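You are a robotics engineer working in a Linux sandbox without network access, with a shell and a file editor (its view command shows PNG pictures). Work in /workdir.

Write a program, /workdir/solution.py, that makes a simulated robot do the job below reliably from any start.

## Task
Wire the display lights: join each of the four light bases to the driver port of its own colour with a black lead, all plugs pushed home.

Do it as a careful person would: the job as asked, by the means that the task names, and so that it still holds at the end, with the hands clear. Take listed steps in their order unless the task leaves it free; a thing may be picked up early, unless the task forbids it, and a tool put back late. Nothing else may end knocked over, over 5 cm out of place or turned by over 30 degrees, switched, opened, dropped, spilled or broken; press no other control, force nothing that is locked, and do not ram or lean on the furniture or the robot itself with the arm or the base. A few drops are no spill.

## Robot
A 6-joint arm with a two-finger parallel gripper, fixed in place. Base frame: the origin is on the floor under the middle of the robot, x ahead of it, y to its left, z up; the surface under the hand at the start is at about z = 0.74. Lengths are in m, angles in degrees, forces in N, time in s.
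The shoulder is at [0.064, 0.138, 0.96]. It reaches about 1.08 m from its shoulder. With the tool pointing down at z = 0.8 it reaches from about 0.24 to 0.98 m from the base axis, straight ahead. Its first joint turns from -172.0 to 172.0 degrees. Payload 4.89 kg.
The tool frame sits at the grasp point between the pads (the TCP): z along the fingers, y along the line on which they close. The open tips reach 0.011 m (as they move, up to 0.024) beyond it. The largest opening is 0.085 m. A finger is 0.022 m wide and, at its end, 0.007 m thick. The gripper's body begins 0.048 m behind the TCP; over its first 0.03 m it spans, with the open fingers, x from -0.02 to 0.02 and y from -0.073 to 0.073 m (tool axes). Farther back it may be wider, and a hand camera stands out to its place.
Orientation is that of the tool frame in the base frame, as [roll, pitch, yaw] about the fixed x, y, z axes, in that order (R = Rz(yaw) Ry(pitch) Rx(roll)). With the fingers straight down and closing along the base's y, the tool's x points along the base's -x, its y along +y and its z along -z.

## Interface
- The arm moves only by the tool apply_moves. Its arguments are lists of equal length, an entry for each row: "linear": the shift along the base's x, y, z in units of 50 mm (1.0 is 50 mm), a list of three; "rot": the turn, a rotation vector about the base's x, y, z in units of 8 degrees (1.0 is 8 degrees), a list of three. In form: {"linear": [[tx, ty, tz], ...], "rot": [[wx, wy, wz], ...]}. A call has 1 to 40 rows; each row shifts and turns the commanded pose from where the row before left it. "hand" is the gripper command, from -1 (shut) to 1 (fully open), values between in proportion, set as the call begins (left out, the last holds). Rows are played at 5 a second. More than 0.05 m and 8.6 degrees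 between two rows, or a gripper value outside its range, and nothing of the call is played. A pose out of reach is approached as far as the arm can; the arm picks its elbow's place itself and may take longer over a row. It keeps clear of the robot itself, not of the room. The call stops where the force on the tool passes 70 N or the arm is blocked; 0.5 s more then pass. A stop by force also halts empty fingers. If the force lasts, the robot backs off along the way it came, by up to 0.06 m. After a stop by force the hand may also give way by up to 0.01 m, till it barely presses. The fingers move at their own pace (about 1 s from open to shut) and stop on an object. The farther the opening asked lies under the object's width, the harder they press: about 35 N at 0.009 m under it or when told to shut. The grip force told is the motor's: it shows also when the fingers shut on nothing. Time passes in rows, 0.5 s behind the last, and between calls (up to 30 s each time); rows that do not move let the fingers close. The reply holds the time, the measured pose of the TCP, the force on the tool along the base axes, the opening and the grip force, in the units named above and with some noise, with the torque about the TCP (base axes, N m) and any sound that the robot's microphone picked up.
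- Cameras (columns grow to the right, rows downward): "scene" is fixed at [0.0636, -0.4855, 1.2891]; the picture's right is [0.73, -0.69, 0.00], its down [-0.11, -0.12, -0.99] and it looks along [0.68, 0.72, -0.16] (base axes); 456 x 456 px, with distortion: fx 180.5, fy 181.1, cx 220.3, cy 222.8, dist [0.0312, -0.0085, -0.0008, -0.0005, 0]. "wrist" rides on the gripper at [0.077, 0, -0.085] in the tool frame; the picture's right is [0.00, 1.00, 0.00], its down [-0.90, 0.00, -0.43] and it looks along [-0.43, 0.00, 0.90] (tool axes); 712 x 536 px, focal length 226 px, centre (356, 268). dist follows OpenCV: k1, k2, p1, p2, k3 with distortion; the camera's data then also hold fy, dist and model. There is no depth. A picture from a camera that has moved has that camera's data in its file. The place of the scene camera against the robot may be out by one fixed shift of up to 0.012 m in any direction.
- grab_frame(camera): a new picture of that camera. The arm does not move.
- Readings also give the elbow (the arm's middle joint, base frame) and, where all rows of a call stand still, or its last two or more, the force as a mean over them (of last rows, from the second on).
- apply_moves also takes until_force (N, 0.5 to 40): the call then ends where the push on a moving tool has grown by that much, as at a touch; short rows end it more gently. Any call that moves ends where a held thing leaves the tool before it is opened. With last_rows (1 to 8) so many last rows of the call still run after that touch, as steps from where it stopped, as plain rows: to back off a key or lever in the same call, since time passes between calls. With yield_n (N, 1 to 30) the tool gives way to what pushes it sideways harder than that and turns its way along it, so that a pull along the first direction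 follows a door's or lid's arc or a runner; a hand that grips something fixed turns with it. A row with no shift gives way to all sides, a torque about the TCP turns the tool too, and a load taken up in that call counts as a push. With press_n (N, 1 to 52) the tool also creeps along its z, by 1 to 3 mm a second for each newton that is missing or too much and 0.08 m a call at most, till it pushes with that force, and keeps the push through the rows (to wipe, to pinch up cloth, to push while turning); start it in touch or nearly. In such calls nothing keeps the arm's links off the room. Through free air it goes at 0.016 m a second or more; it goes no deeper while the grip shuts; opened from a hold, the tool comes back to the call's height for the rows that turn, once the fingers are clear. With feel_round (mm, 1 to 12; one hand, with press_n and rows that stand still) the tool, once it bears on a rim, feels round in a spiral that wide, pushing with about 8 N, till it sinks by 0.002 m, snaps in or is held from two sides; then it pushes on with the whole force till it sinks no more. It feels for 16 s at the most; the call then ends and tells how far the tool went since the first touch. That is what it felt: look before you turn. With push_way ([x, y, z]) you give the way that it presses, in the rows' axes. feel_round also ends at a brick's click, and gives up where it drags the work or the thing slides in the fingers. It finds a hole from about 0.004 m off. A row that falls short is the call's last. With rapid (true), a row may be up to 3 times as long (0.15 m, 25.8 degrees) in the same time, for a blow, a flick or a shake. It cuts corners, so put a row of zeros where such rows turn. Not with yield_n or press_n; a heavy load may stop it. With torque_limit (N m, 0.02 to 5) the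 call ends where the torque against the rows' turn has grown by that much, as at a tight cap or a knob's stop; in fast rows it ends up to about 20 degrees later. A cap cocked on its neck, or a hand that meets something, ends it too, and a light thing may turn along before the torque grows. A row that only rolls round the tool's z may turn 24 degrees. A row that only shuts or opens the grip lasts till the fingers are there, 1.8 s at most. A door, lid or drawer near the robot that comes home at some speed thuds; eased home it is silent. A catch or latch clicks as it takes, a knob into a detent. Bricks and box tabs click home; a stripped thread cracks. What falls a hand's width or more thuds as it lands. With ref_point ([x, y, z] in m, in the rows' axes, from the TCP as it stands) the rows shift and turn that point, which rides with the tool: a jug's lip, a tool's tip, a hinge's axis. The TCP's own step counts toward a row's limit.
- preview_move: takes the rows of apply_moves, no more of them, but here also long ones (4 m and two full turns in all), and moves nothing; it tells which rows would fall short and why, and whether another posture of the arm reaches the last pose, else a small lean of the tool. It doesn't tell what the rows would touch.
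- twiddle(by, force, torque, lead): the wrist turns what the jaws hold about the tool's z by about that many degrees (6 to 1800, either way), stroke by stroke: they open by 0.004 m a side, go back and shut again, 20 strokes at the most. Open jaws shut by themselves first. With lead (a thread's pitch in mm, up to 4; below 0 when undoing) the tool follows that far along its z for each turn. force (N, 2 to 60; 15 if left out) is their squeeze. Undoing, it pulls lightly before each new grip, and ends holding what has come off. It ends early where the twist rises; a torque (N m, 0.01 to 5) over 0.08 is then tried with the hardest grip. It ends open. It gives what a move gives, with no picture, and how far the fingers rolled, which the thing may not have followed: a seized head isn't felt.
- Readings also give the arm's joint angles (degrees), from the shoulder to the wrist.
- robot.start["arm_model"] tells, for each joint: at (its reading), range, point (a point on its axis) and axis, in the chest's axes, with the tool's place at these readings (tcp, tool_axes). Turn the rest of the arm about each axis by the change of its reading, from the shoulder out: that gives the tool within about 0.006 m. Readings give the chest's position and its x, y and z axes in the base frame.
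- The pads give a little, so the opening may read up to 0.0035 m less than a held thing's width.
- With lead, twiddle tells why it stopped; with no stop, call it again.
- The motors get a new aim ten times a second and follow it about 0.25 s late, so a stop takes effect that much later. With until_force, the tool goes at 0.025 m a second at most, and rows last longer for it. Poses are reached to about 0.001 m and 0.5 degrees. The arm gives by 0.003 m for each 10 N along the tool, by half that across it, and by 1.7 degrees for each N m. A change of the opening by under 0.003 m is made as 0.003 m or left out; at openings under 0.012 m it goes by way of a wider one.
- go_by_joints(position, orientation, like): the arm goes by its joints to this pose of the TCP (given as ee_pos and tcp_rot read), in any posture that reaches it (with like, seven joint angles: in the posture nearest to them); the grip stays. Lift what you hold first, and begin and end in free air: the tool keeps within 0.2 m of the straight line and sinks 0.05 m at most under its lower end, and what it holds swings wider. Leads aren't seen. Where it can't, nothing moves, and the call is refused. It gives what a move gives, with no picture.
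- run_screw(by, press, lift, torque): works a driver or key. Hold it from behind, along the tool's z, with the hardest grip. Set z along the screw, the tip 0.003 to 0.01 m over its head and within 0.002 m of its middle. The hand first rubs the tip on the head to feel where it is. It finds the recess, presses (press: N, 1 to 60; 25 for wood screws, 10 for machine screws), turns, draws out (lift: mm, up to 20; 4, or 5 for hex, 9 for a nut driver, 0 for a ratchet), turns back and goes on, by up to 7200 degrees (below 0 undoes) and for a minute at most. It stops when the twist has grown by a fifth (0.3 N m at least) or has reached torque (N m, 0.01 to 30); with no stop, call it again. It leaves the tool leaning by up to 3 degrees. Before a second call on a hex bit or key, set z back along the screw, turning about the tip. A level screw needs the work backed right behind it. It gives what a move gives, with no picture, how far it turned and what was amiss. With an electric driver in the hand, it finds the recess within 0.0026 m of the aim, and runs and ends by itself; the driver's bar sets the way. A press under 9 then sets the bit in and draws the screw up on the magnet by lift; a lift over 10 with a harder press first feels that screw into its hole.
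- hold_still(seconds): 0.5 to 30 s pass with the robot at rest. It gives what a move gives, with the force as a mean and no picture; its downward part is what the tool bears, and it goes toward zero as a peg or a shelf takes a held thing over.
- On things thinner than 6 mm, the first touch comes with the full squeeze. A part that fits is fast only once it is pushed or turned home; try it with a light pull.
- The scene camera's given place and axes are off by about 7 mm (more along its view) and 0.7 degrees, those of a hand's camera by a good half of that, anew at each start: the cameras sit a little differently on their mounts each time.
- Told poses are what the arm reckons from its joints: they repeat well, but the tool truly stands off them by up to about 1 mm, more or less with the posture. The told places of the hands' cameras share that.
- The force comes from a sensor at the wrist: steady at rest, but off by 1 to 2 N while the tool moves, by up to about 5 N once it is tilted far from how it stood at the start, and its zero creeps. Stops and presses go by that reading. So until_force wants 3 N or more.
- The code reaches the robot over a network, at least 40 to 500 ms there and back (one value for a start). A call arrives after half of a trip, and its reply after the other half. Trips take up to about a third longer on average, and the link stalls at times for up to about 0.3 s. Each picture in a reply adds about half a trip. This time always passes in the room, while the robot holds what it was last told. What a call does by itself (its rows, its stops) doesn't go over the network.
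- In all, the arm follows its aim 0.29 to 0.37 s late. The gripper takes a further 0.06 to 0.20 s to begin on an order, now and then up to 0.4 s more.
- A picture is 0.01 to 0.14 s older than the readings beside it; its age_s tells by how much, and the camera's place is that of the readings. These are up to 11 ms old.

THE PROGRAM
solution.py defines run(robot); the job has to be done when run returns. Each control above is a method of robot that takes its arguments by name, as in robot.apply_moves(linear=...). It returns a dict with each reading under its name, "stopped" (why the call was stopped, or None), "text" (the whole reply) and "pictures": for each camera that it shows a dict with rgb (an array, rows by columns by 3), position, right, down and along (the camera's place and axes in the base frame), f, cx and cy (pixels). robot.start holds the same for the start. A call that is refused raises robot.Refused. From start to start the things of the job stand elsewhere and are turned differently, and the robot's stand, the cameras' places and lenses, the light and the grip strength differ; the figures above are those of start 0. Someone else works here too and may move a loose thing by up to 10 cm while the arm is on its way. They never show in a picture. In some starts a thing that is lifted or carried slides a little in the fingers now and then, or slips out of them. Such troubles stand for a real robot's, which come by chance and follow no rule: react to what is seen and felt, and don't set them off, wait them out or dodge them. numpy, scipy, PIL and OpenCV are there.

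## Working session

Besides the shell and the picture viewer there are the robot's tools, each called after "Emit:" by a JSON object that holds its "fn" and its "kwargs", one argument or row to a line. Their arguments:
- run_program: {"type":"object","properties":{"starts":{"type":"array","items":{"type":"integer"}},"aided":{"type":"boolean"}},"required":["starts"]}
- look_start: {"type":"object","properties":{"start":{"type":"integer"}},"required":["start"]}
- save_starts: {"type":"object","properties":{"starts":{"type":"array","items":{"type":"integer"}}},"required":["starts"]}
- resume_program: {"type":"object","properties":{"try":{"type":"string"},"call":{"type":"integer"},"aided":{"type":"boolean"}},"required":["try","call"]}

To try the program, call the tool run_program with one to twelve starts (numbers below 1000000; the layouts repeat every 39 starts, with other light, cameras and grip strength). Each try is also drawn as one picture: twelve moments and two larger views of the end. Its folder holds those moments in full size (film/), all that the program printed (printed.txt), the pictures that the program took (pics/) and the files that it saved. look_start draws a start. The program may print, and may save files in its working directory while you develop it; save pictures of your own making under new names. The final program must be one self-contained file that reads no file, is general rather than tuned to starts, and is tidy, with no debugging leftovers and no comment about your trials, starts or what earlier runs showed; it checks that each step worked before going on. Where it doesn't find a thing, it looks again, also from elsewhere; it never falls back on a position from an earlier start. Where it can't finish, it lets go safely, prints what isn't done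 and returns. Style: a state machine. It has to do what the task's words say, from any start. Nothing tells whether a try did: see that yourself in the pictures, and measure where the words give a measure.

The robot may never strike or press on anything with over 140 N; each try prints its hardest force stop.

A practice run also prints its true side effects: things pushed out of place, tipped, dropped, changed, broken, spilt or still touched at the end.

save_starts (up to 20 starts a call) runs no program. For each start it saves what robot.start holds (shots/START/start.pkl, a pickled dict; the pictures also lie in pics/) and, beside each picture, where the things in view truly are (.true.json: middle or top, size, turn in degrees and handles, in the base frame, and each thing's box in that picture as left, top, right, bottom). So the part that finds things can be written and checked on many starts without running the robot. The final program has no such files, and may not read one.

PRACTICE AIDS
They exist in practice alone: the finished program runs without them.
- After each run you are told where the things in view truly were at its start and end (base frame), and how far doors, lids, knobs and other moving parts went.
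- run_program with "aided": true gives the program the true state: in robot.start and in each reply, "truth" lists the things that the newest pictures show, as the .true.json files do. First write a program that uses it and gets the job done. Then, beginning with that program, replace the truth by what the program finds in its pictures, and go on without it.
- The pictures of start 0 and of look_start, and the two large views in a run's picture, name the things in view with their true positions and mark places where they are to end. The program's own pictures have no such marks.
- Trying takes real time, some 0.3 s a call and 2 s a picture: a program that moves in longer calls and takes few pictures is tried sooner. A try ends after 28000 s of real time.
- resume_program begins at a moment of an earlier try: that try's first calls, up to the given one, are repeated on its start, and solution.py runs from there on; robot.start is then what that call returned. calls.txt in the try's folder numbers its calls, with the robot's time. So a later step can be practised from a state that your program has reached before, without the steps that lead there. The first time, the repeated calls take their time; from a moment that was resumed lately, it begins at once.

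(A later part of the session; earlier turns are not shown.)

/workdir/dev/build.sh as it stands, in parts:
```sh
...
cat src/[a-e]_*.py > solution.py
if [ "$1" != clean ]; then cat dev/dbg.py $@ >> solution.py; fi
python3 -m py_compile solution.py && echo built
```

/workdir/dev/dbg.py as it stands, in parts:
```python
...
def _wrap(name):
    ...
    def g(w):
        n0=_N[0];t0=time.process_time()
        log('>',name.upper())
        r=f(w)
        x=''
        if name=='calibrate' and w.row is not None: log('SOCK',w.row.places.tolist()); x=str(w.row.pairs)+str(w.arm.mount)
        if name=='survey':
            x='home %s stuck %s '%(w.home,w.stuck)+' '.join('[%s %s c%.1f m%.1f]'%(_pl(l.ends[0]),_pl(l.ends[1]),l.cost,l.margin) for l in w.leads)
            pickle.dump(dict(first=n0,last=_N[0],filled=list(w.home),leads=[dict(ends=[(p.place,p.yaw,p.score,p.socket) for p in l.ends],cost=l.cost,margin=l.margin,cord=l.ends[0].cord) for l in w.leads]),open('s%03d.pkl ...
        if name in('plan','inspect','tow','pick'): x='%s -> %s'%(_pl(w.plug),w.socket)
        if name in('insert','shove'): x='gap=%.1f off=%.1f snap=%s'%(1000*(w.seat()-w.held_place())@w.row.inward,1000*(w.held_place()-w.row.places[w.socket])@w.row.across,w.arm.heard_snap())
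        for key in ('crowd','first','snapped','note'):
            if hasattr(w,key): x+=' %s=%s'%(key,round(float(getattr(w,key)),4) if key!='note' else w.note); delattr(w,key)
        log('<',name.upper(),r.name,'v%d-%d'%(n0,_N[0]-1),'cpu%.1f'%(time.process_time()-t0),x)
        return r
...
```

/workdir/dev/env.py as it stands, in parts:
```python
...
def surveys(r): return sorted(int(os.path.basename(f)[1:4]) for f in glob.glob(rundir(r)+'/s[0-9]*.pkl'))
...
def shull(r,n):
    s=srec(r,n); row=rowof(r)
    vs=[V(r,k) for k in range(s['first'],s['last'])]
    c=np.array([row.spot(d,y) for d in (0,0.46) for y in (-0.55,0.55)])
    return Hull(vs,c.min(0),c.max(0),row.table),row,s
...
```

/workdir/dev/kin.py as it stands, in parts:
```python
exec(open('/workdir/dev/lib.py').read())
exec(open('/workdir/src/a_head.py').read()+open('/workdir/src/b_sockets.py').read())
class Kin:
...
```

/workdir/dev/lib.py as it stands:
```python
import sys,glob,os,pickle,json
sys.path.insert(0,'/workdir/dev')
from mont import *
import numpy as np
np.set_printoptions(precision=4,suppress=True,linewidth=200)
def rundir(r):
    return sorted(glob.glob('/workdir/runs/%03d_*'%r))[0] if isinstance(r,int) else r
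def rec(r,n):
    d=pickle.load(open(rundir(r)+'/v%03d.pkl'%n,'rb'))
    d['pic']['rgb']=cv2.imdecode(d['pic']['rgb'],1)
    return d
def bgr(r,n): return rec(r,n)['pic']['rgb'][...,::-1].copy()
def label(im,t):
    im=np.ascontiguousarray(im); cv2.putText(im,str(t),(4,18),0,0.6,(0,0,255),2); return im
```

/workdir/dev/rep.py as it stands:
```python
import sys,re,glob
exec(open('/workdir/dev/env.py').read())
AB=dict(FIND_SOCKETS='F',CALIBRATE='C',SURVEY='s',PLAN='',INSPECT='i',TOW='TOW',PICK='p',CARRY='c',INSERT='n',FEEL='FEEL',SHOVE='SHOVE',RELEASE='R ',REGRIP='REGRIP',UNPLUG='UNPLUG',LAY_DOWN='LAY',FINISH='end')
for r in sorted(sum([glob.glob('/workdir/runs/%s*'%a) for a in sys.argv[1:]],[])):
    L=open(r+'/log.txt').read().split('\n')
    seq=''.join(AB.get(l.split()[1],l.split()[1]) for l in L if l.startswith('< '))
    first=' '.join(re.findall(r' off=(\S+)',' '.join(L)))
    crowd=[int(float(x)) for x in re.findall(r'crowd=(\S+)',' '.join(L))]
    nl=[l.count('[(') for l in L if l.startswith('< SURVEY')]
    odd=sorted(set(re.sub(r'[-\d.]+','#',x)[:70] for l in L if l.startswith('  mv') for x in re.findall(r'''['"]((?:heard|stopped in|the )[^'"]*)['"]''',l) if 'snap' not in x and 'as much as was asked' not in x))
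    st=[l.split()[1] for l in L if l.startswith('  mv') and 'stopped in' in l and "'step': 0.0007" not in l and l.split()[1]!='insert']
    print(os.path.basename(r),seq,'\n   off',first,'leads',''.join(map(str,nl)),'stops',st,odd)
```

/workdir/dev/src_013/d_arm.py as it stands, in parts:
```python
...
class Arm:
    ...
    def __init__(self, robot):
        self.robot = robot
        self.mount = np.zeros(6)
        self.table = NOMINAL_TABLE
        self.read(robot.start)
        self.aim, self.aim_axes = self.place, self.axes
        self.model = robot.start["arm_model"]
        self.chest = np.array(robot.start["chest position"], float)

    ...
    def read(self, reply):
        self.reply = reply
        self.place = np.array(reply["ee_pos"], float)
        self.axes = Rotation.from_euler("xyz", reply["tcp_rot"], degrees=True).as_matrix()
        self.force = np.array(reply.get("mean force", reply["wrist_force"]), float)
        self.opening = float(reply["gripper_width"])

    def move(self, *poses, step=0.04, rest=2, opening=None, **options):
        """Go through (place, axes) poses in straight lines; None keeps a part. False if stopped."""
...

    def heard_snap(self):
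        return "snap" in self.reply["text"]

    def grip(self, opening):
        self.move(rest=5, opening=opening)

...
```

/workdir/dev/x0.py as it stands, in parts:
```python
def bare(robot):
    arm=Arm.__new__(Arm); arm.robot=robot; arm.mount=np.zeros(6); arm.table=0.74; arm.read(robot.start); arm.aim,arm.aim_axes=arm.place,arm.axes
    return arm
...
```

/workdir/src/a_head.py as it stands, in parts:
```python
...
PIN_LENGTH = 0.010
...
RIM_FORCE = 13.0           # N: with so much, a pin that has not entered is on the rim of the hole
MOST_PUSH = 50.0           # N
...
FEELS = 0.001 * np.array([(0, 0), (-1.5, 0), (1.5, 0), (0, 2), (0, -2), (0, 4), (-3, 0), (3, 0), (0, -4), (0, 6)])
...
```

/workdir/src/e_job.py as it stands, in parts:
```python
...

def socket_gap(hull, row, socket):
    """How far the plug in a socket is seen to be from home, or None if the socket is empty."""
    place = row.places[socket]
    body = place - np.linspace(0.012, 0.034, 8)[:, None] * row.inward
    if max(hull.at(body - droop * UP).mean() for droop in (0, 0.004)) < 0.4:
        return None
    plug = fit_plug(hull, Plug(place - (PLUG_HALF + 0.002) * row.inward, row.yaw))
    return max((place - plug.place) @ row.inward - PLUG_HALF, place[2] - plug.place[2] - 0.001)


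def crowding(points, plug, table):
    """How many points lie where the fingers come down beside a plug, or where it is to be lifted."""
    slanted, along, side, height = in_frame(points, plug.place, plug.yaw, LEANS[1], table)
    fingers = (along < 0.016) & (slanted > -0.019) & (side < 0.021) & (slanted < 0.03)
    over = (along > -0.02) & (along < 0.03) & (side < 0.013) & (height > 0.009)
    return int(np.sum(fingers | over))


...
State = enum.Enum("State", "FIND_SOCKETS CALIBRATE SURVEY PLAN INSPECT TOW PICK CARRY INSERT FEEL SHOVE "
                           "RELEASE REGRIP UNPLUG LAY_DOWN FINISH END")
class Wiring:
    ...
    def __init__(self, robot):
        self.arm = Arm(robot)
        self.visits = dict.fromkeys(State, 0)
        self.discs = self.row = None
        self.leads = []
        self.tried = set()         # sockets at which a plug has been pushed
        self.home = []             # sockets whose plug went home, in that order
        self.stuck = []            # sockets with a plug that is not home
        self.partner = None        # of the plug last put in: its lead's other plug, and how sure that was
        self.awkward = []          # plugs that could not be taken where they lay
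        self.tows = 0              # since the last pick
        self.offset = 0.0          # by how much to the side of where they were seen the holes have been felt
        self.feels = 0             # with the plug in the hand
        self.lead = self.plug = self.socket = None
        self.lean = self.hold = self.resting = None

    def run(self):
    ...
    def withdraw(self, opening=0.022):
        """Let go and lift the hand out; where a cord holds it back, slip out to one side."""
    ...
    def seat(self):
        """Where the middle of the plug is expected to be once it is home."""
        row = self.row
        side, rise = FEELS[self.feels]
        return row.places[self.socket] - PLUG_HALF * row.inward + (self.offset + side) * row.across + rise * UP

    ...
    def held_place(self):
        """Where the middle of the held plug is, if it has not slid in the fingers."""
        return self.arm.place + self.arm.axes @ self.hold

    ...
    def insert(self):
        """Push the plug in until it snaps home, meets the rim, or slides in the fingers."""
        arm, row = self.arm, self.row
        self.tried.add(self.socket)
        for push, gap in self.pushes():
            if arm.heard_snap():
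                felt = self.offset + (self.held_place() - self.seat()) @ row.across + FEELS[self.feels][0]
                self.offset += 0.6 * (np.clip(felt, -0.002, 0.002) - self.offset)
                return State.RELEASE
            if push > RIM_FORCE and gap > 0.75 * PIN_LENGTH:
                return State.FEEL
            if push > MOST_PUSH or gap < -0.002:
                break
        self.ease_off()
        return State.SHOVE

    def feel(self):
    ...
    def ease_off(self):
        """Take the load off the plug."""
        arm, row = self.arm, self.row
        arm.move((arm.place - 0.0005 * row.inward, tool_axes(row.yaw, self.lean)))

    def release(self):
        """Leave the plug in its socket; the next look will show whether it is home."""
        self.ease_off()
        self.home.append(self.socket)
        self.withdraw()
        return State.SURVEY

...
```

Emit:
{"fn": "resume_program", "kwargs": {
  "try": "014_start13",
  "call": 410,
  "aided": true
}}

```text
start 13: the program ran to its end; ended at 848 s after 49 calls; force stops 0; side effects: none; picture: runs/019_start13/film.png
truly, at the start (base frame, m): black lead middle [0.587, 0.488, 0.743]; lead plug middle [0.704, 0.535, 0.746], turned -98.0 degrees; lead plug middle [0.687, 0.412, 0.746], turned -98.0 degrees; black lead middle [0.604, 0.421, 0.742]; lead plug middle [0.726, 0.451, 0.746], turned -106.0 degrees; lead plug middle [0.692, 0.332, 0.746], turned -106.0 degrees; black lead middle [0.643, 0.257, 0.744]; lead plug middle [0.724, 0.37, 0.746], turned -78.0 degrees; lead plug middle [0.749, 0.248, 0.746], turned -78.0 degrees; black lead middle [0.517, 0.158, 0.743]; lead plug middle [0.62, 0.229, 0.746], turned -85.0 degrees; lead plug middle [0.631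, 0.106, 0.746], turned -85.0 degrees
truly, at the end (base frame, m): black lead middle [0.71, 0.476, 0.759]; lead plug middle [0.805, 0.59, 0.78], turned -90.0 degrees; lead plug middle [0.806, 0.363, 0.779], turned -91.0 degrees; black lead middle [0.704, 0.377, 0.758]; lead plug middle [0.805, 0.47, 0.779], turned -90.0 degrees; lead plug middle [0.804, 0.279, 0.779], turned -90.0 degrees; black lead middle [0.708, 0.205, 0.758]; lead plug middle [0.804, 0.321, 0.78], turned -90.0 degrees; lead plug middle [0.804, 0.13, 0.78], turned -91.0 degrees; black lead middle [0.709, 0.123, 0.76]; lead plug middle [0.805, 0.237, 0.779], turned -89.0 degrees; lead plug middle [0.806, 0.01, 0.78], turned -90.0 degrees
State.INSERT
-0.1 9.2 [0.7866 0.0102 0.8017] [ 0.5 -0.9  0.8] [180.0, 19.9, 179.6] 0.0112 False ([0.795, 0.01, 0.78], -91.0, 90)
1.9 7.7 [0.7882 0.0096 0.802 ] [-1.5 -1.1  1. ] [180.0, 19.8, 180.0] 0.0112 False ([0.797, 0.01, 0.78], -90.0, 90)
3.4 7.0 [0.7888 0.0099 0.8016] [-2.9 -1.3  1.7] [180.0, 19.9, 180.0] 0.0112 False ([0.798, 0.01, 0.78], -90.0, 90)
5.9 6.4 [0.7894 0.0098 0.8015] [-5.5 -0.4  0.6] [-179.7, 20.0, -179.8] 0.0112 False ([0.798, 0.01, 0.78], -90.0, 90)
9.5 6.0 [0.7898 0.0099 0.8015] [-9.1 -0.7  1.7] [-179.9, 20.0, 179.7] 0.0112 False ([0.799, 0.01, 0.78], -91.0, 90)
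9.9 4.6 [0.7912 0.0098 0.8018] [-9.5 -1.8  2.8] [179.5, 19.9, 179.4] 0.0112 False ([0.8, 0.01, 0.78], -91.0, 90)
12.6 4.3 [0.7915 0.0098 0.8014] [-12.2  -2.    3.6] [179.9, 20.0, 179.9] 0.0112 False ([0.8, 0.01, 0.78], -90.0, 91)
15.8 3.7 [0.7922 0.0096 0.8004] [-15.4  -0.6   3. ] [-179.7, 19.8, -179.9] 0.0112 False ([0.801, 0.01, 0.779], -90.0, 93)
18.9 3.0 [0.793  0.0096 0.8007] [-18.5  -1.3   2.1] [-180.0, 19.5, 179.9] 0.0112 False ([0.801, 0.01, 0.779], -90.0, 92)
20.2 2.4 [0.7935 0.0097 0.8008] [-19.7  -1.8   0.5] [-179.9, 19.8, 179.8] 0.0112 False ([0.802, 0.01, 0.779], -90.0, 93)
20.5 1.2 [0.7947 0.0094 0.8011] [-20.   -2.    0.1] [-179.9, 19.8, 179.8] 0.0112 False ([0.802, 0.01, 0.779], -90.0, 92)
19.2 -0.9 [0.7966 0.0094 0.8018] [-18.7  -1.5   0.1] [179.7, 20.2, 180.0] 0.0112 False ([0.802, 0.01, 0.78], -90.0, 91)
20.5 -2.2 [0.798  0.0094 0.8016] [-20.1  -2.2   0.5] [179.9, 20.0, 180.0] 0.0112 False ([0.802, 0.01, 0.78], -90.0, 91)
State.SHOVE
6.5 8.2 [0.7664 0.0095 0.7883] [-5.6 -1.5  2.5] [-180.0, 19.8, -179.9] 0.0065 False ([0.802, 0.01, 0.779], -90.0, 93)
10.0 8.2 [0.7664 0.01   0.7886] [-9.  -0.   1.5] [179.9, 19.4, 179.6] 0.0065 False ([0.802, 0.01, 0.779], -90.0, 92)
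12.3 8.2 [0.7663 0.01   0.7881] [-11.3  -1.7   1.3] [-179.6, 20.1, 180.0] 0.0065 False ([0.802, 0.01, 0.779], -90.0, 93)
18.9 8.3 [0.7663 0.0101 0.7883] [-17.9  -0.7   1.2] [179.9, 19.9, 179.7] 0.0065 False ([0.802, 0.01, 0.779], -90.0, 93)
22.6 8.1 [0.7665 0.0101 0.7885] [-21.6  -0.4   0.6] [179.8, 19.6, 179.7] 0.0065 False ([0.802, 0.01, 0.779], -91.0, 93)
16.2 4.0 [0.7705 0.0096 0.7898] [-15.2  -0.7   0.3] [179.9, 20.4, -179.8] 0.0065 True ([0.806, 0.01, 0.78], -90.0, 90)
State.RELEASE
([0.806, 0.01, 0.78], -90.0, 90)
```

```bash
cd /workdir && python3 - <<'E'
def sub(f,a,b):
    s=open(f).read()
    assert s.count(a)==1,(f,a,s.count(a))
    open(f,'w').write(s.replace(a,b))
E='src/e_job.py'
sub(E,"""            if arm.heard_snap():
                felt = self.offset + (self.held_place() - self.seat()) @ row.across + FEELS[self.feels][0]
                self.offset += 0.6 * (np.clip(felt, -0.002, 0.002) - self.offset)
                return State.RELEASE
            if push > RIM_FORCE and gap > 0.75 * PIN_LENGTH:
                return State.FEEL
            if push > MOST_PUSH or gap < -0.002:
                break
        self.ease_off()
        return State.SHOVE
""","""            if arm.heard_snap() or push > MOST_PUSH or gap < -0.002:
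                break
            if push > RIM_FORCE and gap > 0.75 * PIN_LENGTH:
                return State.FEEL
        felt = (self.held_place() - row.places[self.socket]) @ row.across
        self.offset += 0.6 * (np.clip(felt, -0.002, 0.002) - self.offset)
        return State.RELEASE if arm.heard_snap() else State.SHOVE
""")
sub(E,"""        self.feels = 0
        arm.grip(0.019)
""","""        self.feels = 0
        self.ease_off()
        arm.grip(0.019)
""")
E
cat > dev/t4.py <<'E'
exec(open('/workdir/dev/env.py').read())
s=open('/workdir/src/e_job.py').read(); exec(s[s.index('def socket_gap'):s.index('def crowding')])
for r in sorted(glob.glob('/workdir/runs/014*')):
    for n in surveys(r)[-2:]:
        H,row,s=shull(r,n)
        print(r[-8:],n,[None if (g:=socket_gap(H,row,k)) is None else round(g*1000,1) for k in range(8)])
E
time python3 dev/t4.py
```

```text
_start10 91 [None, np.float64(-0.2), np.float64(0.6), np.float64(-0.7), np.float64(-0.0), np.float64(0.4), np.float64(0.6), np.float64(0.4)]
_start10 102 [np.float64(-1.1), np.float64(-0.1), np.float64(0.5), np.float64(-0.8), np.float64(-0.0), np.float64(0.7), np.float64(0.4), np.float64(0.3)]
_start12 84 [np.float64(0.9), np.float64(0.8), np.float64(0.4), np.float64(-1.0), None, np.float64(0.7), np.float64(0.2), np.float64(0.7)]
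_start12 95 [np.float64(1.1), np.float64(0.8), np.float64(-0.3), np.float64(-0.8), np.float64(0.5), np.float64(0.8), np.float64(0.4), np.float64(0.4)]
_start13 175 [None, np.float64(0.6), np.float64(0.7), np.float64(-0.6), np.float64(0.7), np.float64(-0.3), np.float64(0.2), np.float64(0.2)]
_start13 186 [None, np.float64(1.0), np.float64(0.5), np.float64(-0.8), np.float64(0.7), np.float64(-0.5), np.float64(0.5), np.float64(0.0)]
4_start2 91 [np.float64(-0.2), np.float64(1.0), np.float64(1.0), np.float64(-0.5), np.float64(0.3), None, np.float64(1.3), np.float64(1.0)]
4_start2 102 [np.float64(-0.0), np.float64(0.7), np.float64(1.2), np.float64(-0.5), np.float64(-0.0), np.float64(-0.2), np.float64(1.2), np.float64(0.5)]
4_start4 91 [None, np.float64(1.2), np.float64(-1.0), np.float64(-0.7), np.float64(0.8), np.float64(0.3), np.float64(0.8), np.float64(0.4)]
4_start4 102 [np.float64(-0.6), np.float64(0.9), np.float64(-0.6), np.float64(-0.3), np.float64(0.8), np.float64(0.2), np.float64(1.0), np.float64(0.6)]
4_start5 91 [np.float64(-0.5), np.float64(0.8), np.float64(1.0), np.float64(-0.5), np.float64(1.1), None, np.float64(0.4), np.float64(0.2)]
4_start5 102 [np.float64(-0.5), np.float64(0.9), np.float64(0.9), np.float64(-0.6), np.float64(1.0), np.float64(0.3), np.float64(0.1), np.float64(0.5)]
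4_start6 84 [np.float64(-0.5), np.float64(0.4), np.float64(-0.8), np.float64(-0.9), np.float64(-0.2), None, np.float64(-0.1), np.float64(1.1)]
4_start6 95 [np.float64(-0.8), np.float64(0.1), np.float64(-0.5), np.float64(-0.8), np.float64(-0.1), np.float64(0.1), np.float64(0.1), np.float64(0.9)]
4_start8 84 [np.float64(0.2), np.float64(1.2), np.float64(0.1), np.float64(-0.6), np.float64(1.1), None, np.float64(-0.7), np.float64(0.8)]
4_start8 95 [np.float64(0.1), np.float64(0.9), np.float64(-0.1), np.float64(-0.5), np.float64(0.9), np.float64(0.5), np.float64(-0.6), np.float64(1.0)]
real	0m24.555s
user	0m32.024s
sys	0m1.452s
```

```bash
cd /workdir && python3 - <<'E'
def sub(f,a,b,n=1):
    s=open(f).read()
    assert s.count(a)==n,(f,a,s.count(a))
    open(f,'w').write(s.replace(a,b))
A,C,D,E='src/a_head.py','src/c_leads.py','src/d_arm.py','src/e_job.py'
sub(D,"""    def heard_snap(self):
        return "snap" in self.reply["text"]

""","")
sub(D,"""        self.opening = float(reply["gripper_width"])
""","""        self.opening = float(reply["gripper_width"])
        self.heard_snap |= "snap" in reply.get("text", "")
""")
sub(D,"""        self.read(robot.start)
""","""        self.heard_snap = False
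        self.read(robot.start)
""")
sub(E,"arm.heard_snap()","arm.heard_snap",3)
sub(E,"""        self.tried.add(self.socket)
""","""        self.tried.add(self.socket)
        arm.heard_snap = False
""")
sub(E,'''        """Leave the plug in its socket; the next look will show whether it is home."""
        self.ease_off()
        self.home.append(self.socket)
        self.withdraw()
''','''        """Leave the plug in its socket. It counts as home if it has snapped, and the next look bears that out."""
        self.ease_off()
        self.withdraw()
        if self.arm.heard_snap:
            self.home.append(self.socket)
''')
sub('dev/dbg.py',"w.arm.heard_snap()","w.arm.heard_snap")
sub('dev/x0.py',"arm.table=0.74;","arm.table=0.74; arm.heard_snap=False;")
s=open('dev/rep.py').read()
s=s.replace("    print(os.path","""    out=[];F=[];g=0
    for l in L:
        if l.startswith('  mv pushes'):
            F.append(-float(re.search(r'F \\[\\s*(\\S+)',l).group(1))); g=re.search(r' w \\S+ (\\S+)',l).group(1)
        if l.startswith(('< INSERT','< SHOVE')):
            out.append('%.0f/%s'%(max(F+[0]),re.search(r'gap=(\\S+)',l).group(1))); F=[]
    first=first.split()[-1:]+['grip',g]+out; first=' '.join(map(str,first))
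    print(os.path""")
open('dev/rep.py','w').write(s)
E
dev/build.sh; rm -rf runs/*/pics
```

```text
built
```

Emit:
{"fn": "run_program", "kwargs": {
  "starts": [13,15,16,17,18,19,20,21,22,23],
  "aided": true
}}

```text
start 13: the program ran to its end; ended at 850 s after 456 calls; force stops 0; side effects: none; picture: runs/020_start13/film.png
truly, at the start (base frame, m): black lead middle [0.587, 0.488, 0.743]; lead plug middle [0.704, 0.535, 0.746], turned -98.0 degrees; lead plug middle [0.687, 0.412, 0.746], turned -98.0 degrees; black lead middle [0.604, 0.421, 0.742]; lead plug middle [0.726, 0.451, 0.746], turned -106.0 degrees; lead plug middle [0.692, 0.332, 0.746], turned -106.0 degrees; black lead middle [0.643, 0.257, 0.744]; lead plug middle [0.724, 0.37, 0.746], turned -78.0 degrees; lead plug middle [0.749, 0.248, 0.746], turned -78.0 degrees; black lead middle [0.517, 0.158, 0.743]; lead plug middle [0.62, 0.229, 0.746], turned -85.0 degrees; lead plug middle [0.631, 0.106, 0.746], turned -85.0 degrees
truly, at the end (base frame, m): black lead middle [0.709, 0.476, 0.761]; lead plug middle [0.805, 0.59, 0.78], turned -90.0 degrees; lead plug middle [0.805, 0.363, 0.78], turned -91.0 degrees; black lead middle [0.704, 0.377, 0.759]; lead plug middle [0.805, 0.47, 0.779], turned -90.0 degrees; lead plug middle [0.805, 0.279, 0.779], turned -89.0 degrees; black lead middle [0.709, 0.204, 0.758]; lead plug middle [0.804, 0.321, 0.78], turned -90.0 degrees; lead plug middle [0.804, 0.13, 0.78], turned -91.0 degrees; black lead middle [0.71, 0.124, 0.76]; lead plug middle [0.806, 0.237, 0.78], turned -89.0 degrees; lead plug middle [0.806, 0.01, 0.78], turned -90.0 degrees
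All four leads are plugged in.

start 15: the program ran to its end; ended at 744 s after 407 calls; force stops 0; side effects: none; picture: runs/020_start15/film.png
truly, at the start (base frame, m): black lead middle [0.609, 0.377, 0.742]; lead plug middle [0.704, 0.459, 0.746], turned -79.0 degrees; lead plug middle [0.728, 0.337, 0.746], turned -79.0 degrees; black lead middle [0.537, 0.171, 0.743]; lead plug middle [0.662, 0.178, 0.746], turned -116.0 degrees; lead plug middle [0.607, 0.067, 0.746], turned -117.0 degrees; black lead middle [0.559, 0.031, 0.742]; lead plug middle [0.678, -0.007, 0.746], turned -78.0 degrees; black lead middle [0.533, -0.066, 0.744]; lead plug middle [0.659, -0.061, 0.746], turned -116.0 degrees; lead plug middle [0.603, -0.172, 0.746], turned -118.0 degrees
truly, at the end (base frame, m): black lead middle [0.66, 0.327, 0.758]; lead plug middle [0.755, 0.44, 0.78], turned -90.0 degrees; lead plug middle [0.755, 0.213, 0.78], turned -90.0 degrees; black lead middle [0.653, 0.223, 0.759]; lead plug middle [0.754, 0.32, 0.78], turned -90.0 degrees; lead plug middle [0.754, 0.129, 0.78], turned -90.0 degrees; black lead middle [0.654, 0.075, 0.759]; lead plug middle [0.755, 0.171, 0.78], turned -90.0 degrees; lead plug middle [0.754, -0.02, 0.78], turned -90.0 degrees; black lead middle [0.659, -0.027, 0.759]; lead plug middle [0.756, 0.087, 0.779], turned -90.0 degrees; lead plug middle [0.755, -0.14, 0.78], turned -90.0 degrees
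All four leads are plugged in.

start 16: the program ran to its end; ended at 791 s after 439 calls; force stops 0; side effects: none; picture: runs/020_start16/film.png
truly, at the start (base frame, m): black lead middle [0.538, 0.362, 0.743]; lead plug middle [0.656, 0.319, 0.746], turned -82.0 degrees; black lead middle [0.634, 0.339, 0.742]; lead plug middle [0.751, 0.385, 0.746], turned -98.0 degrees; lead plug middle [0.734, 0.263, 0.746], turned -98.0 degrees; black lead middle [0.582, 0.121, 0.742]; lead plug middle [0.68, 0.2, 0.746], turned -81.0 degrees; black lead middle [0.601, -0.071, 0.742]; lead plug middle [0.716, -0.022, 0.746], turned -96.0 degrees; lead plug middle [0.702, -0.145, 0.746], turned -96.0 degrees
truly, at the end (base frame, m): black lead middle [0.704, 0.269, 0.759]; lead plug middle [0.804, 0.37, 0.78], turned -90.0 degrees; lead plug middle [0.806, 0.179, 0.78], turned -90.0 degrees; black lead middle [0.709, 0.376, 0.758]; lead plug middle [0.805, 0.49, 0.78], turned -90.0 degrees; lead plug middle [0.804, 0.263, 0.78], turned -91.0 degrees; black lead middle [0.704, 0.127, 0.758]; lead plug middle [0.805, 0.221, 0.78], turned -90.0 degrees; lead plug middle [0.804, 0.03, 0.78], turned -91.0 degrees; black lead middle [0.709, 0.024, 0.759]; lead plug middle [0.805, 0.137, 0.78], turned -90.0 degrees; lead plug middle [0.804, -0.09, 0.779], turned -90.0 degrees
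All four leads are plugged in.

start 17: the program ran to its end; ended at 736 s after 403 calls; force stops 0; side effects: none; picture: runs/020_start17/film.png
truly, at the start (base frame, m): black lead middle [0.582, 0.304, 0.743]; lead plug middle [0.66, 0.401, 0.746], turned -67.0 degrees; lead plug middle [0.707, 0.289, 0.746], turned -73.0 degrees; black lead middle [0.642, 0.299, 0.742]; lead plug middle [0.744, 0.37, 0.746], turned -85.0 degrees; lead plug middle [0.756, 0.246, 0.746], turned -84.0 degrees; black lead middle [0.648, 0.121, 0.742]; lead plug middle [0.746, 0.199, 0.746], turned -81.0 degrees; lead plug middle [0.765, 0.077, 0.746], turned -81.0 degrees; black lead middle [0.637, -0.099, 0.742]; lead plug middle [0.725, -0.01, 0.746], turned -74.0 degrees; lead plug middle [0.759, -0.129, 0.746], turned -74.0 degrees
truly, at the end (base frame, m): black lead middle [0.709, 0.376, 0.759]; lead plug middle [0.805, 0.49, 0.78], turned -91.0 degrees; lead plug middle [0.806, 0.263, 0.78], turned -90.0 degrees; black lead middle [0.704, 0.276, 0.759]; lead plug middle [0.805, 0.37, 0.78], turned -90.0 degrees; lead plug middle [0.805, 0.179, 0.78], turned -90.0 degrees; black lead middle [0.704, 0.127, 0.758]; lead plug middle [0.806, 0.221, 0.78], turned -89.0 degrees; lead plug middle [0.805, 0.03, 0.78], turned -90.0 degrees; black lead middle [0.71, 0.023, 0.759]; lead plug middle [0.805, 0.137, 0.78], turned -90.0 degrees; lead plug middle [0.805, -0.09, 0.78], turned -90.0 degrees
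All four leads are plugged in.

start 18: the program ran to its end; ended at 882 s after 428 calls; force stops 0; side effects: none; picture: runs/020_start18/film.png
truly, at the start (base frame, m): black lead middle [0.588, 0.427, 0.742]; lead plug middle [0.685, 0.507, 0.746], turned -80.0 degrees; lead plug middle [0.707, 0.385, 0.746], turned -80.0 degrees; black lead middle [0.636, 0.263, 0.742]; lead plug middle [0.74, 0.334, 0.746], turned -85.0 degrees; lead plug middle [0.751, 0.21, 0.746], turned -85.0 degrees; black lead middle [0.595, 0.121, 0.742]; lead plug middle [0.711, 0.17, 0.746], turned -97.0 degrees; lead plug middle [0.696, 0.047, 0.746], turned -97.0 degrees; black lead middle [0.651, -0.031, 0.742]; lead plug middle [0.756, -0.1, 0.746], turned -94.0 degrees
truly, at the end (base frame, m): black lead middle [0.709, 0.376, 0.76]; lead plug middle [0.804, 0.49, 0.78], turned -90.0 degrees; lead plug middle [0.805, 0.263, 0.78], turned -91.0 degrees; black lead middle [0.704, 0.278, 0.758]; lead plug middle [0.806, 0.37, 0.78], turned -90.0 degrees; lead plug middle [0.804, 0.179, 0.78], turned -90.0 degrees; black lead middle [0.703, 0.123, 0.759]; lead plug middle [0.805, 0.221, 0.78], turned -90.0 degrees; lead plug middle [0.804, 0.03, 0.78], turned -90.0 degrees; black lead middle [0.709, 0.024, 0.76]; lead plug middle [0.805, 0.137, 0.78], turned -90.0 degrees; lead plug middle [0.805, -0.09, 0.78], turned -91.0 degrees
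All four leads are plugged in.

start 19: the program ran to its end; ended at 876 s after 448 calls; force stops 0; side effects: none; picture: runs/020_start19/film.png
truly, at the start (base frame, m): black lead middle [0.611, 0.528, 0.742]; lead plug middle [0.735, 0.546, 0.746], turned -112.0 degrees; lead plug middle [0.69, 0.431, 0.746], turned -111.0 degrees; black lead middle [0.606, 0.24, 0.742]; lead plug middle [0.675, 0.346, 0.746], turned -63.0 degrees; black lead middle [0.582, 0.137, 0.744]; lead plug middle [0.69, 0.071, 0.746], turned -92.0 degrees; black lead middle [0.554, 0.019, 0.742]; lead plug middle [0.633, 0.118, 0.746], turned -69.0 degrees; lead plug middle [0.678, 0.002, 0.746], turned -68.0 degrees
truly, at the end (base frame, m): black lead middle [0.709, 0.376, 0.759]; lead plug middle [0.805, 0.49, 0.78], turned -90.0 degrees; lead plug middle [0.805, 0.263, 0.78], turned -91.0 degrees; black lead middle [0.704, 0.275, 0.758]; lead plug middle [0.805, 0.37, 0.78], turned -90.0 degrees; lead plug middle [0.805, 0.179, 0.78], turned -91.0 degrees; black lead middle [0.704, 0.125, 0.759]; lead plug middle [0.806, 0.221, 0.78], turned -90.0 degrees; lead plug middle [0.805, 0.03, 0.779], turned -90.0 degrees; black lead middle [0.709, 0.024, 0.76]; lead plug middle [0.804, 0.137, 0.78], turned -90.0 degrees; lead plug middle [0.805, -0.09, 0.78], turned -90.0 degrees
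All four leads are plugged in.

start 20: the program ran to its end; ended at 895 s after 452 calls; force stops 0; side effects: none; picture: runs/020_start20/film.png
truly, at the start (base frame, m): black lead middle [0.666, 0.352, 0.742]; lead plug middle [0.746, 0.449, 0.746], turned -69.0 degrees; lead plug middle [0.79, 0.333, 0.746], turned -69.0 degrees; black lead middle [0.677, 0.164, 0.742]; lead plug middle [0.8, 0.19, 0.746], turned -108.0 degrees; lead plug middle [0.762, 0.072, 0.746], turned -108.0 degrees; black lead middle [0.621, 0.108, 0.743]; lead plug middle [0.74, 0.147, 0.746], turned -102.0 degrees; lead plug middle [0.716, 0.026, 0.746], turned -102.0 degrees; black lead middle [0.662, -0.079, 0.742]; lead plug middle [0.787, -0.077, 0.746], turned -118.0 degrees; lead plug middle [0.728, -0.186, 0.746], turned -118.0 degrees
truly, at the end (base frame, m): black lead middle [0.759, 0.327, 0.758]; lead plug middle [0.855, 0.44, 0.779], turned -90.0 degrees; lead plug middle [0.855, 0.213, 0.78], turned -90.0 degrees; black lead middle [0.754, 0.222, 0.758]; lead plug middle [0.854, 0.32, 0.779], turned -90.0 degrees; lead plug middle [0.855, 0.129, 0.78], turned -90.0 degrees; black lead middle [0.754, 0.076, 0.758]; lead plug middle [0.854, 0.171, 0.78], turned -90.0 degrees; lead plug middle [0.856, -0.02, 0.78], turned -91.0 degrees; black lead middle [0.759, -0.027, 0.759]; lead plug middle [0.854, 0.087, 0.78], turned -90.0 degrees; lead plug middle [0.856, -0.14, 0.78], turned -90.0 degrees
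All four leads are plugged in.

start 21: the program ran to its end; ended at 800 s after 429 calls; force stops 0; side effects: none; picture: runs/020_start21/film.png
truly, at the start (base frame, m): black lead middle [0.627, 0.39, 0.742]; lead plug middle [0.711, 0.483, 0.746], turned -72.0 degrees; lead plug middle [0.75, 0.365, 0.746], turned -72.0 degrees; black lead middle [0.717, 0.292, 0.745]; lead plug middle [0.818, 0.369, 0.746], turned -85.0 degrees; lead plug middle [0.83, 0.246, 0.746], turned -85.0 degrees; black lead middle [0.629, 0.147, 0.742]; lead plug middle [0.738, 0.209, 0.746], turned -90.0 degrees; lead plug middle [0.739, 0.085, 0.746], turned -90.0 degrees; black lead middle [0.614, -0.131, 0.742]
truly, at the end (base frame, m): black lead middle [0.759, 0.326, 0.761]; lead plug middle [0.855, 0.44, 0.78], turned -90.0 degrees; lead plug middle [0.856, 0.213, 0.779], turned -89.0 degrees; black lead middle [0.755, 0.22, 0.761]; lead plug middle [0.855, 0.32, 0.78], turned -90.0 degrees; lead plug middle [0.854, 0.129, 0.78], turned -90.0 degrees; black lead middle [0.754, 0.078, 0.758]; lead plug middle [0.855, 0.171, 0.779], turned -90.0 degrees; lead plug middle [0.855, -0.02, 0.78], turned -91.0 degrees; black lead middle [0.759, -0.027, 0.76]; lead plug middle [0.854, 0.087, 0.779], turned -90.0 degrees; lead plug middle [0.855, -0.14, 0.78], turned -90.0 degrees
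All four leads are plugged in.

start 22: the program ran to its end; ended at 929 s after 479 calls; force stops 0; side effects: none; picture: runs/020_start22/film.png
truly, at the start (base frame, m): black lead middle [0.457, 0.415, 0.742]; lead plug middle [0.557, 0.491, 0.746], turned -82.0 degrees; lead plug middle [0.574, 0.368, 0.746], turned -82.0 degrees; black lead middle [0.532, 0.22, 0.743]; lead plug middle [0.638, 0.286, 0.746], turned -88.0 degrees; lead plug middle [0.643, 0.162, 0.746], turned -89.0 degrees; black lead middle [0.544, 0.141, 0.745]; lead plug middle [0.642, 0.22, 0.746], turned -79.0 degrees; lead plug middle [0.661, 0.098, 0.746], turned -81.0 degrees; black lead middle [0.61, 0.107, 0.742]; lead plug middle [0.715, 0.177, 0.746], turned -86.0 degrees; lead plug middle [0.724, 0.053, 0.746], turned -86.0 degrees
truly, at the end (base frame, m): black lead middle [0.66, 0.428, 0.76]; lead plug middle [0.755, 0.54, 0.78], turned -90.0 degrees; lead plug middle [0.755, 0.313, 0.781], turned -91.0 degrees; black lead middle [0.654, 0.323, 0.759]; lead plug middle [0.755, 0.42, 0.779], turned -90.0 degrees; lead plug middle [0.754, 0.229, 0.78], turned -91.0 degrees; black lead middle [0.653, 0.177, 0.76]; lead plug middle [0.755, 0.271, 0.78], turned -90.0 degrees; lead plug middle [0.754, 0.08, 0.78], turned -90.0 degrees; black lead middle [0.659, 0.075, 0.759]; lead plug middle [0.754, 0.187, 0.78], turned -90.0 degrees; lead plug middle [0.755, -0.04, 0.781], turned -91.0 degrees
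All four leads are plugged in.

start 23: the program ran to its end; ended at 876 s after 423 calls; force stops 0; side effects: none; picture: runs/020_start23/film.png
truly, at the start (base frame, m): black lead middle [0.565, 0.432, 0.743]; lead plug middle [0.688, 0.457, 0.746], turned -108.0 degrees; lead plug middle [0.649, 0.339, 0.746], turned -109.0 degrees; black lead middle [0.602, 0.375, 0.742]; lead plug middle [0.72, 0.418, 0.746], turned -100.0 degrees; lead plug middle [0.699, 0.295, 0.746], turned -100.0 degrees; black lead middle [0.585, 0.193, 0.742]; lead plug middle [0.703, 0.238, 0.746], turned -99.0 degrees; lead plug middle [0.683, 0.115, 0.746], turned -99.0 degrees; black lead middle [0.567, -0.087, 0.742]; lead plug middle [0.644, 0.012, 0.746], turned -67.0 degrees; lead plug middle [0.692, -0.102, 0.746], turned -67.0 degrees
truly, at the end (base frame, m): black lead middle [0.66, 0.426, 0.76]; lead plug middle [0.756, 0.54, 0.78], turned -90.0 degrees; lead plug middle [0.754, 0.313, 0.781], turned -90.0 degrees; black lead middle [0.654, 0.326, 0.758]; lead plug middle [0.755, 0.42, 0.78], turned -90.0 degrees; lead plug middle [0.755, 0.229, 0.78], turned -90.0 degrees; black lead middle [0.655, 0.175, 0.757]; lead plug middle [0.756, 0.271, 0.779], turned -90.0 degrees; lead plug middle [0.755, 0.08, 0.78], turned -90.0 degrees; black lead middle [0.659, 0.073, 0.759]; lead plug middle [0.755, 0.187, 0.78], turned -90.0 degrees; lead plug middle [0.755, -0.04, 0.78], turned -91.0 degrees
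All four leads are plugged in.
```

```bash
cd /workdir; python3 dev/rep.py 020
```

```text
020_start13 FCsipcnR sipcnR sipcnR sipcnR siTOWsipcnR sipcnR sipcnR sipcnSHOVER send 
   off 1.8 grip 31.5 13/1.4 18/1.5 14/0.0 30/-2.0 18/-0.6 16/0.6 16/-0.7 20/-2.9 21/4.1 leads 4444444444 stops [] []
020_start15 FCsipcnR sipcnR sipcnR sipcnR sipcnR sipcnR sipcnR sipcnR send 
   off 0.3 grip 25.7 10/0.1 13/0.3 19/-0.6 11/1.2 10/1.6 22/-2.2 19/0.3 14/0.2 leads 444444444 stops [] []
020_start16 FCsipcnR sipcnR sipcnR sipcnR sipcnR sipcnR siTOWsipcnR sipcnR send 
   off -0.5 grip 44.1 20/1.4 20/1.1 16/1.1 9/1.2 16/1.8 16/0.4 9/0.0 17/0.4 leads 4444444444 stops [] []
020_start17 FCsipcnR sipcnR sipcnR sipcnR sipcnR sipcnR sipcnR sipcnR send 
   off 0.8 grip 31.8 11/-0.0 9/1.1 8/0.1 12/0.5 9/1.3 9/1.0 21/0.6 15/2.2 leads 444444444 stops [] []
020_start18 FCsipcnR sipcnR sipcnR sipcnR sipcnR sipcnR sipcnR siTOWsipcnR send 
   off 0.7 grip 27.0 20/1.2 11/1.4 20/-0.5 11/1.7 15/1.0 20/0.9 14/1.5 11/1.8 leads 4444444444 stops [] []
020_start19 FCsipcnR sipcnR siTOWsipcnR sipcnR sipcnR sipcnR siTOWsipcnR sipcnR send 
   off -0.8 grip 38.4 17/0.5 11/1.0 15/0.0 12/0.8 10/1.4 11/1.5 15/1.0 15/0.7 leads 44444444444 stops [] []
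020_start20 FCsipcnR sipcnR sipcnR sipcnR sipcnR siTOWsiTOWsipcnR sipcnR sipcnR send 
   off -0.8 grip 25.7 18/0.2 16/0.6 11/0.1 14/0.8 13/0.5 17/1.0 12/0.6 10/2.3 leads 44444444444 stops [] []
020_start21 FCsipcnR sipcnSHOVER sipcnR sipcnR sipcnR sipcnR sipcnR sipcnR send 
   off 0.4 grip 31.5 20/-1.7 23/-3.0 22/5.1 14/0.4 18/0.7 23/-2.0 20/1.4 21/0.5 19/-0.0 leads 444444444 stops [] []
020_start22 FCsipcnR sipcnR sipcnR sipcnR siTOWsipcnSHOVER sipcnR siTOWsipcnR sipcnR send 
   off 0.2 grip 28.0 21/-0.1 20/-0.3 10/0.9 23/-3.0 22/-2.9 17/4.7 21/-0.2 9/0.9 14/0.8 leads 44444444444 stops [] []
020_start23 FCsipcnR sipcnR sipcnR sipcnR sipcnR sipcnR sipcnSHOVER sipcnR send 
   off -0.2 grip 32.2 14/0.1 17/-0.4 13/0.6 15/1.0 12/1.0 21/0.0 21/-2.6 18/8.3 12/0.1 leads 444444444 stops [] []
```

```bash
cd /workdir && rm -rf runs/*/pics; cp -r src dev/src_020; cat > dev/chk.py <<'E'
# paste-free check is not possible for unaided runs; list layouts for start numbers
import sys
print([ (int(a),int(a)%39) for a in sys.argv[1:]])
E
python3 dev/chk.py 141 181 221 262 302 342 382 422 462 502 542 582
```

```text
[(141, 24), (181, 25), (221, 26), (262, 28), (302, 29), (342, 30), (382, 31), (422, 32), (462, 33), (502, 34), (542, 35), (582, 36)]
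```

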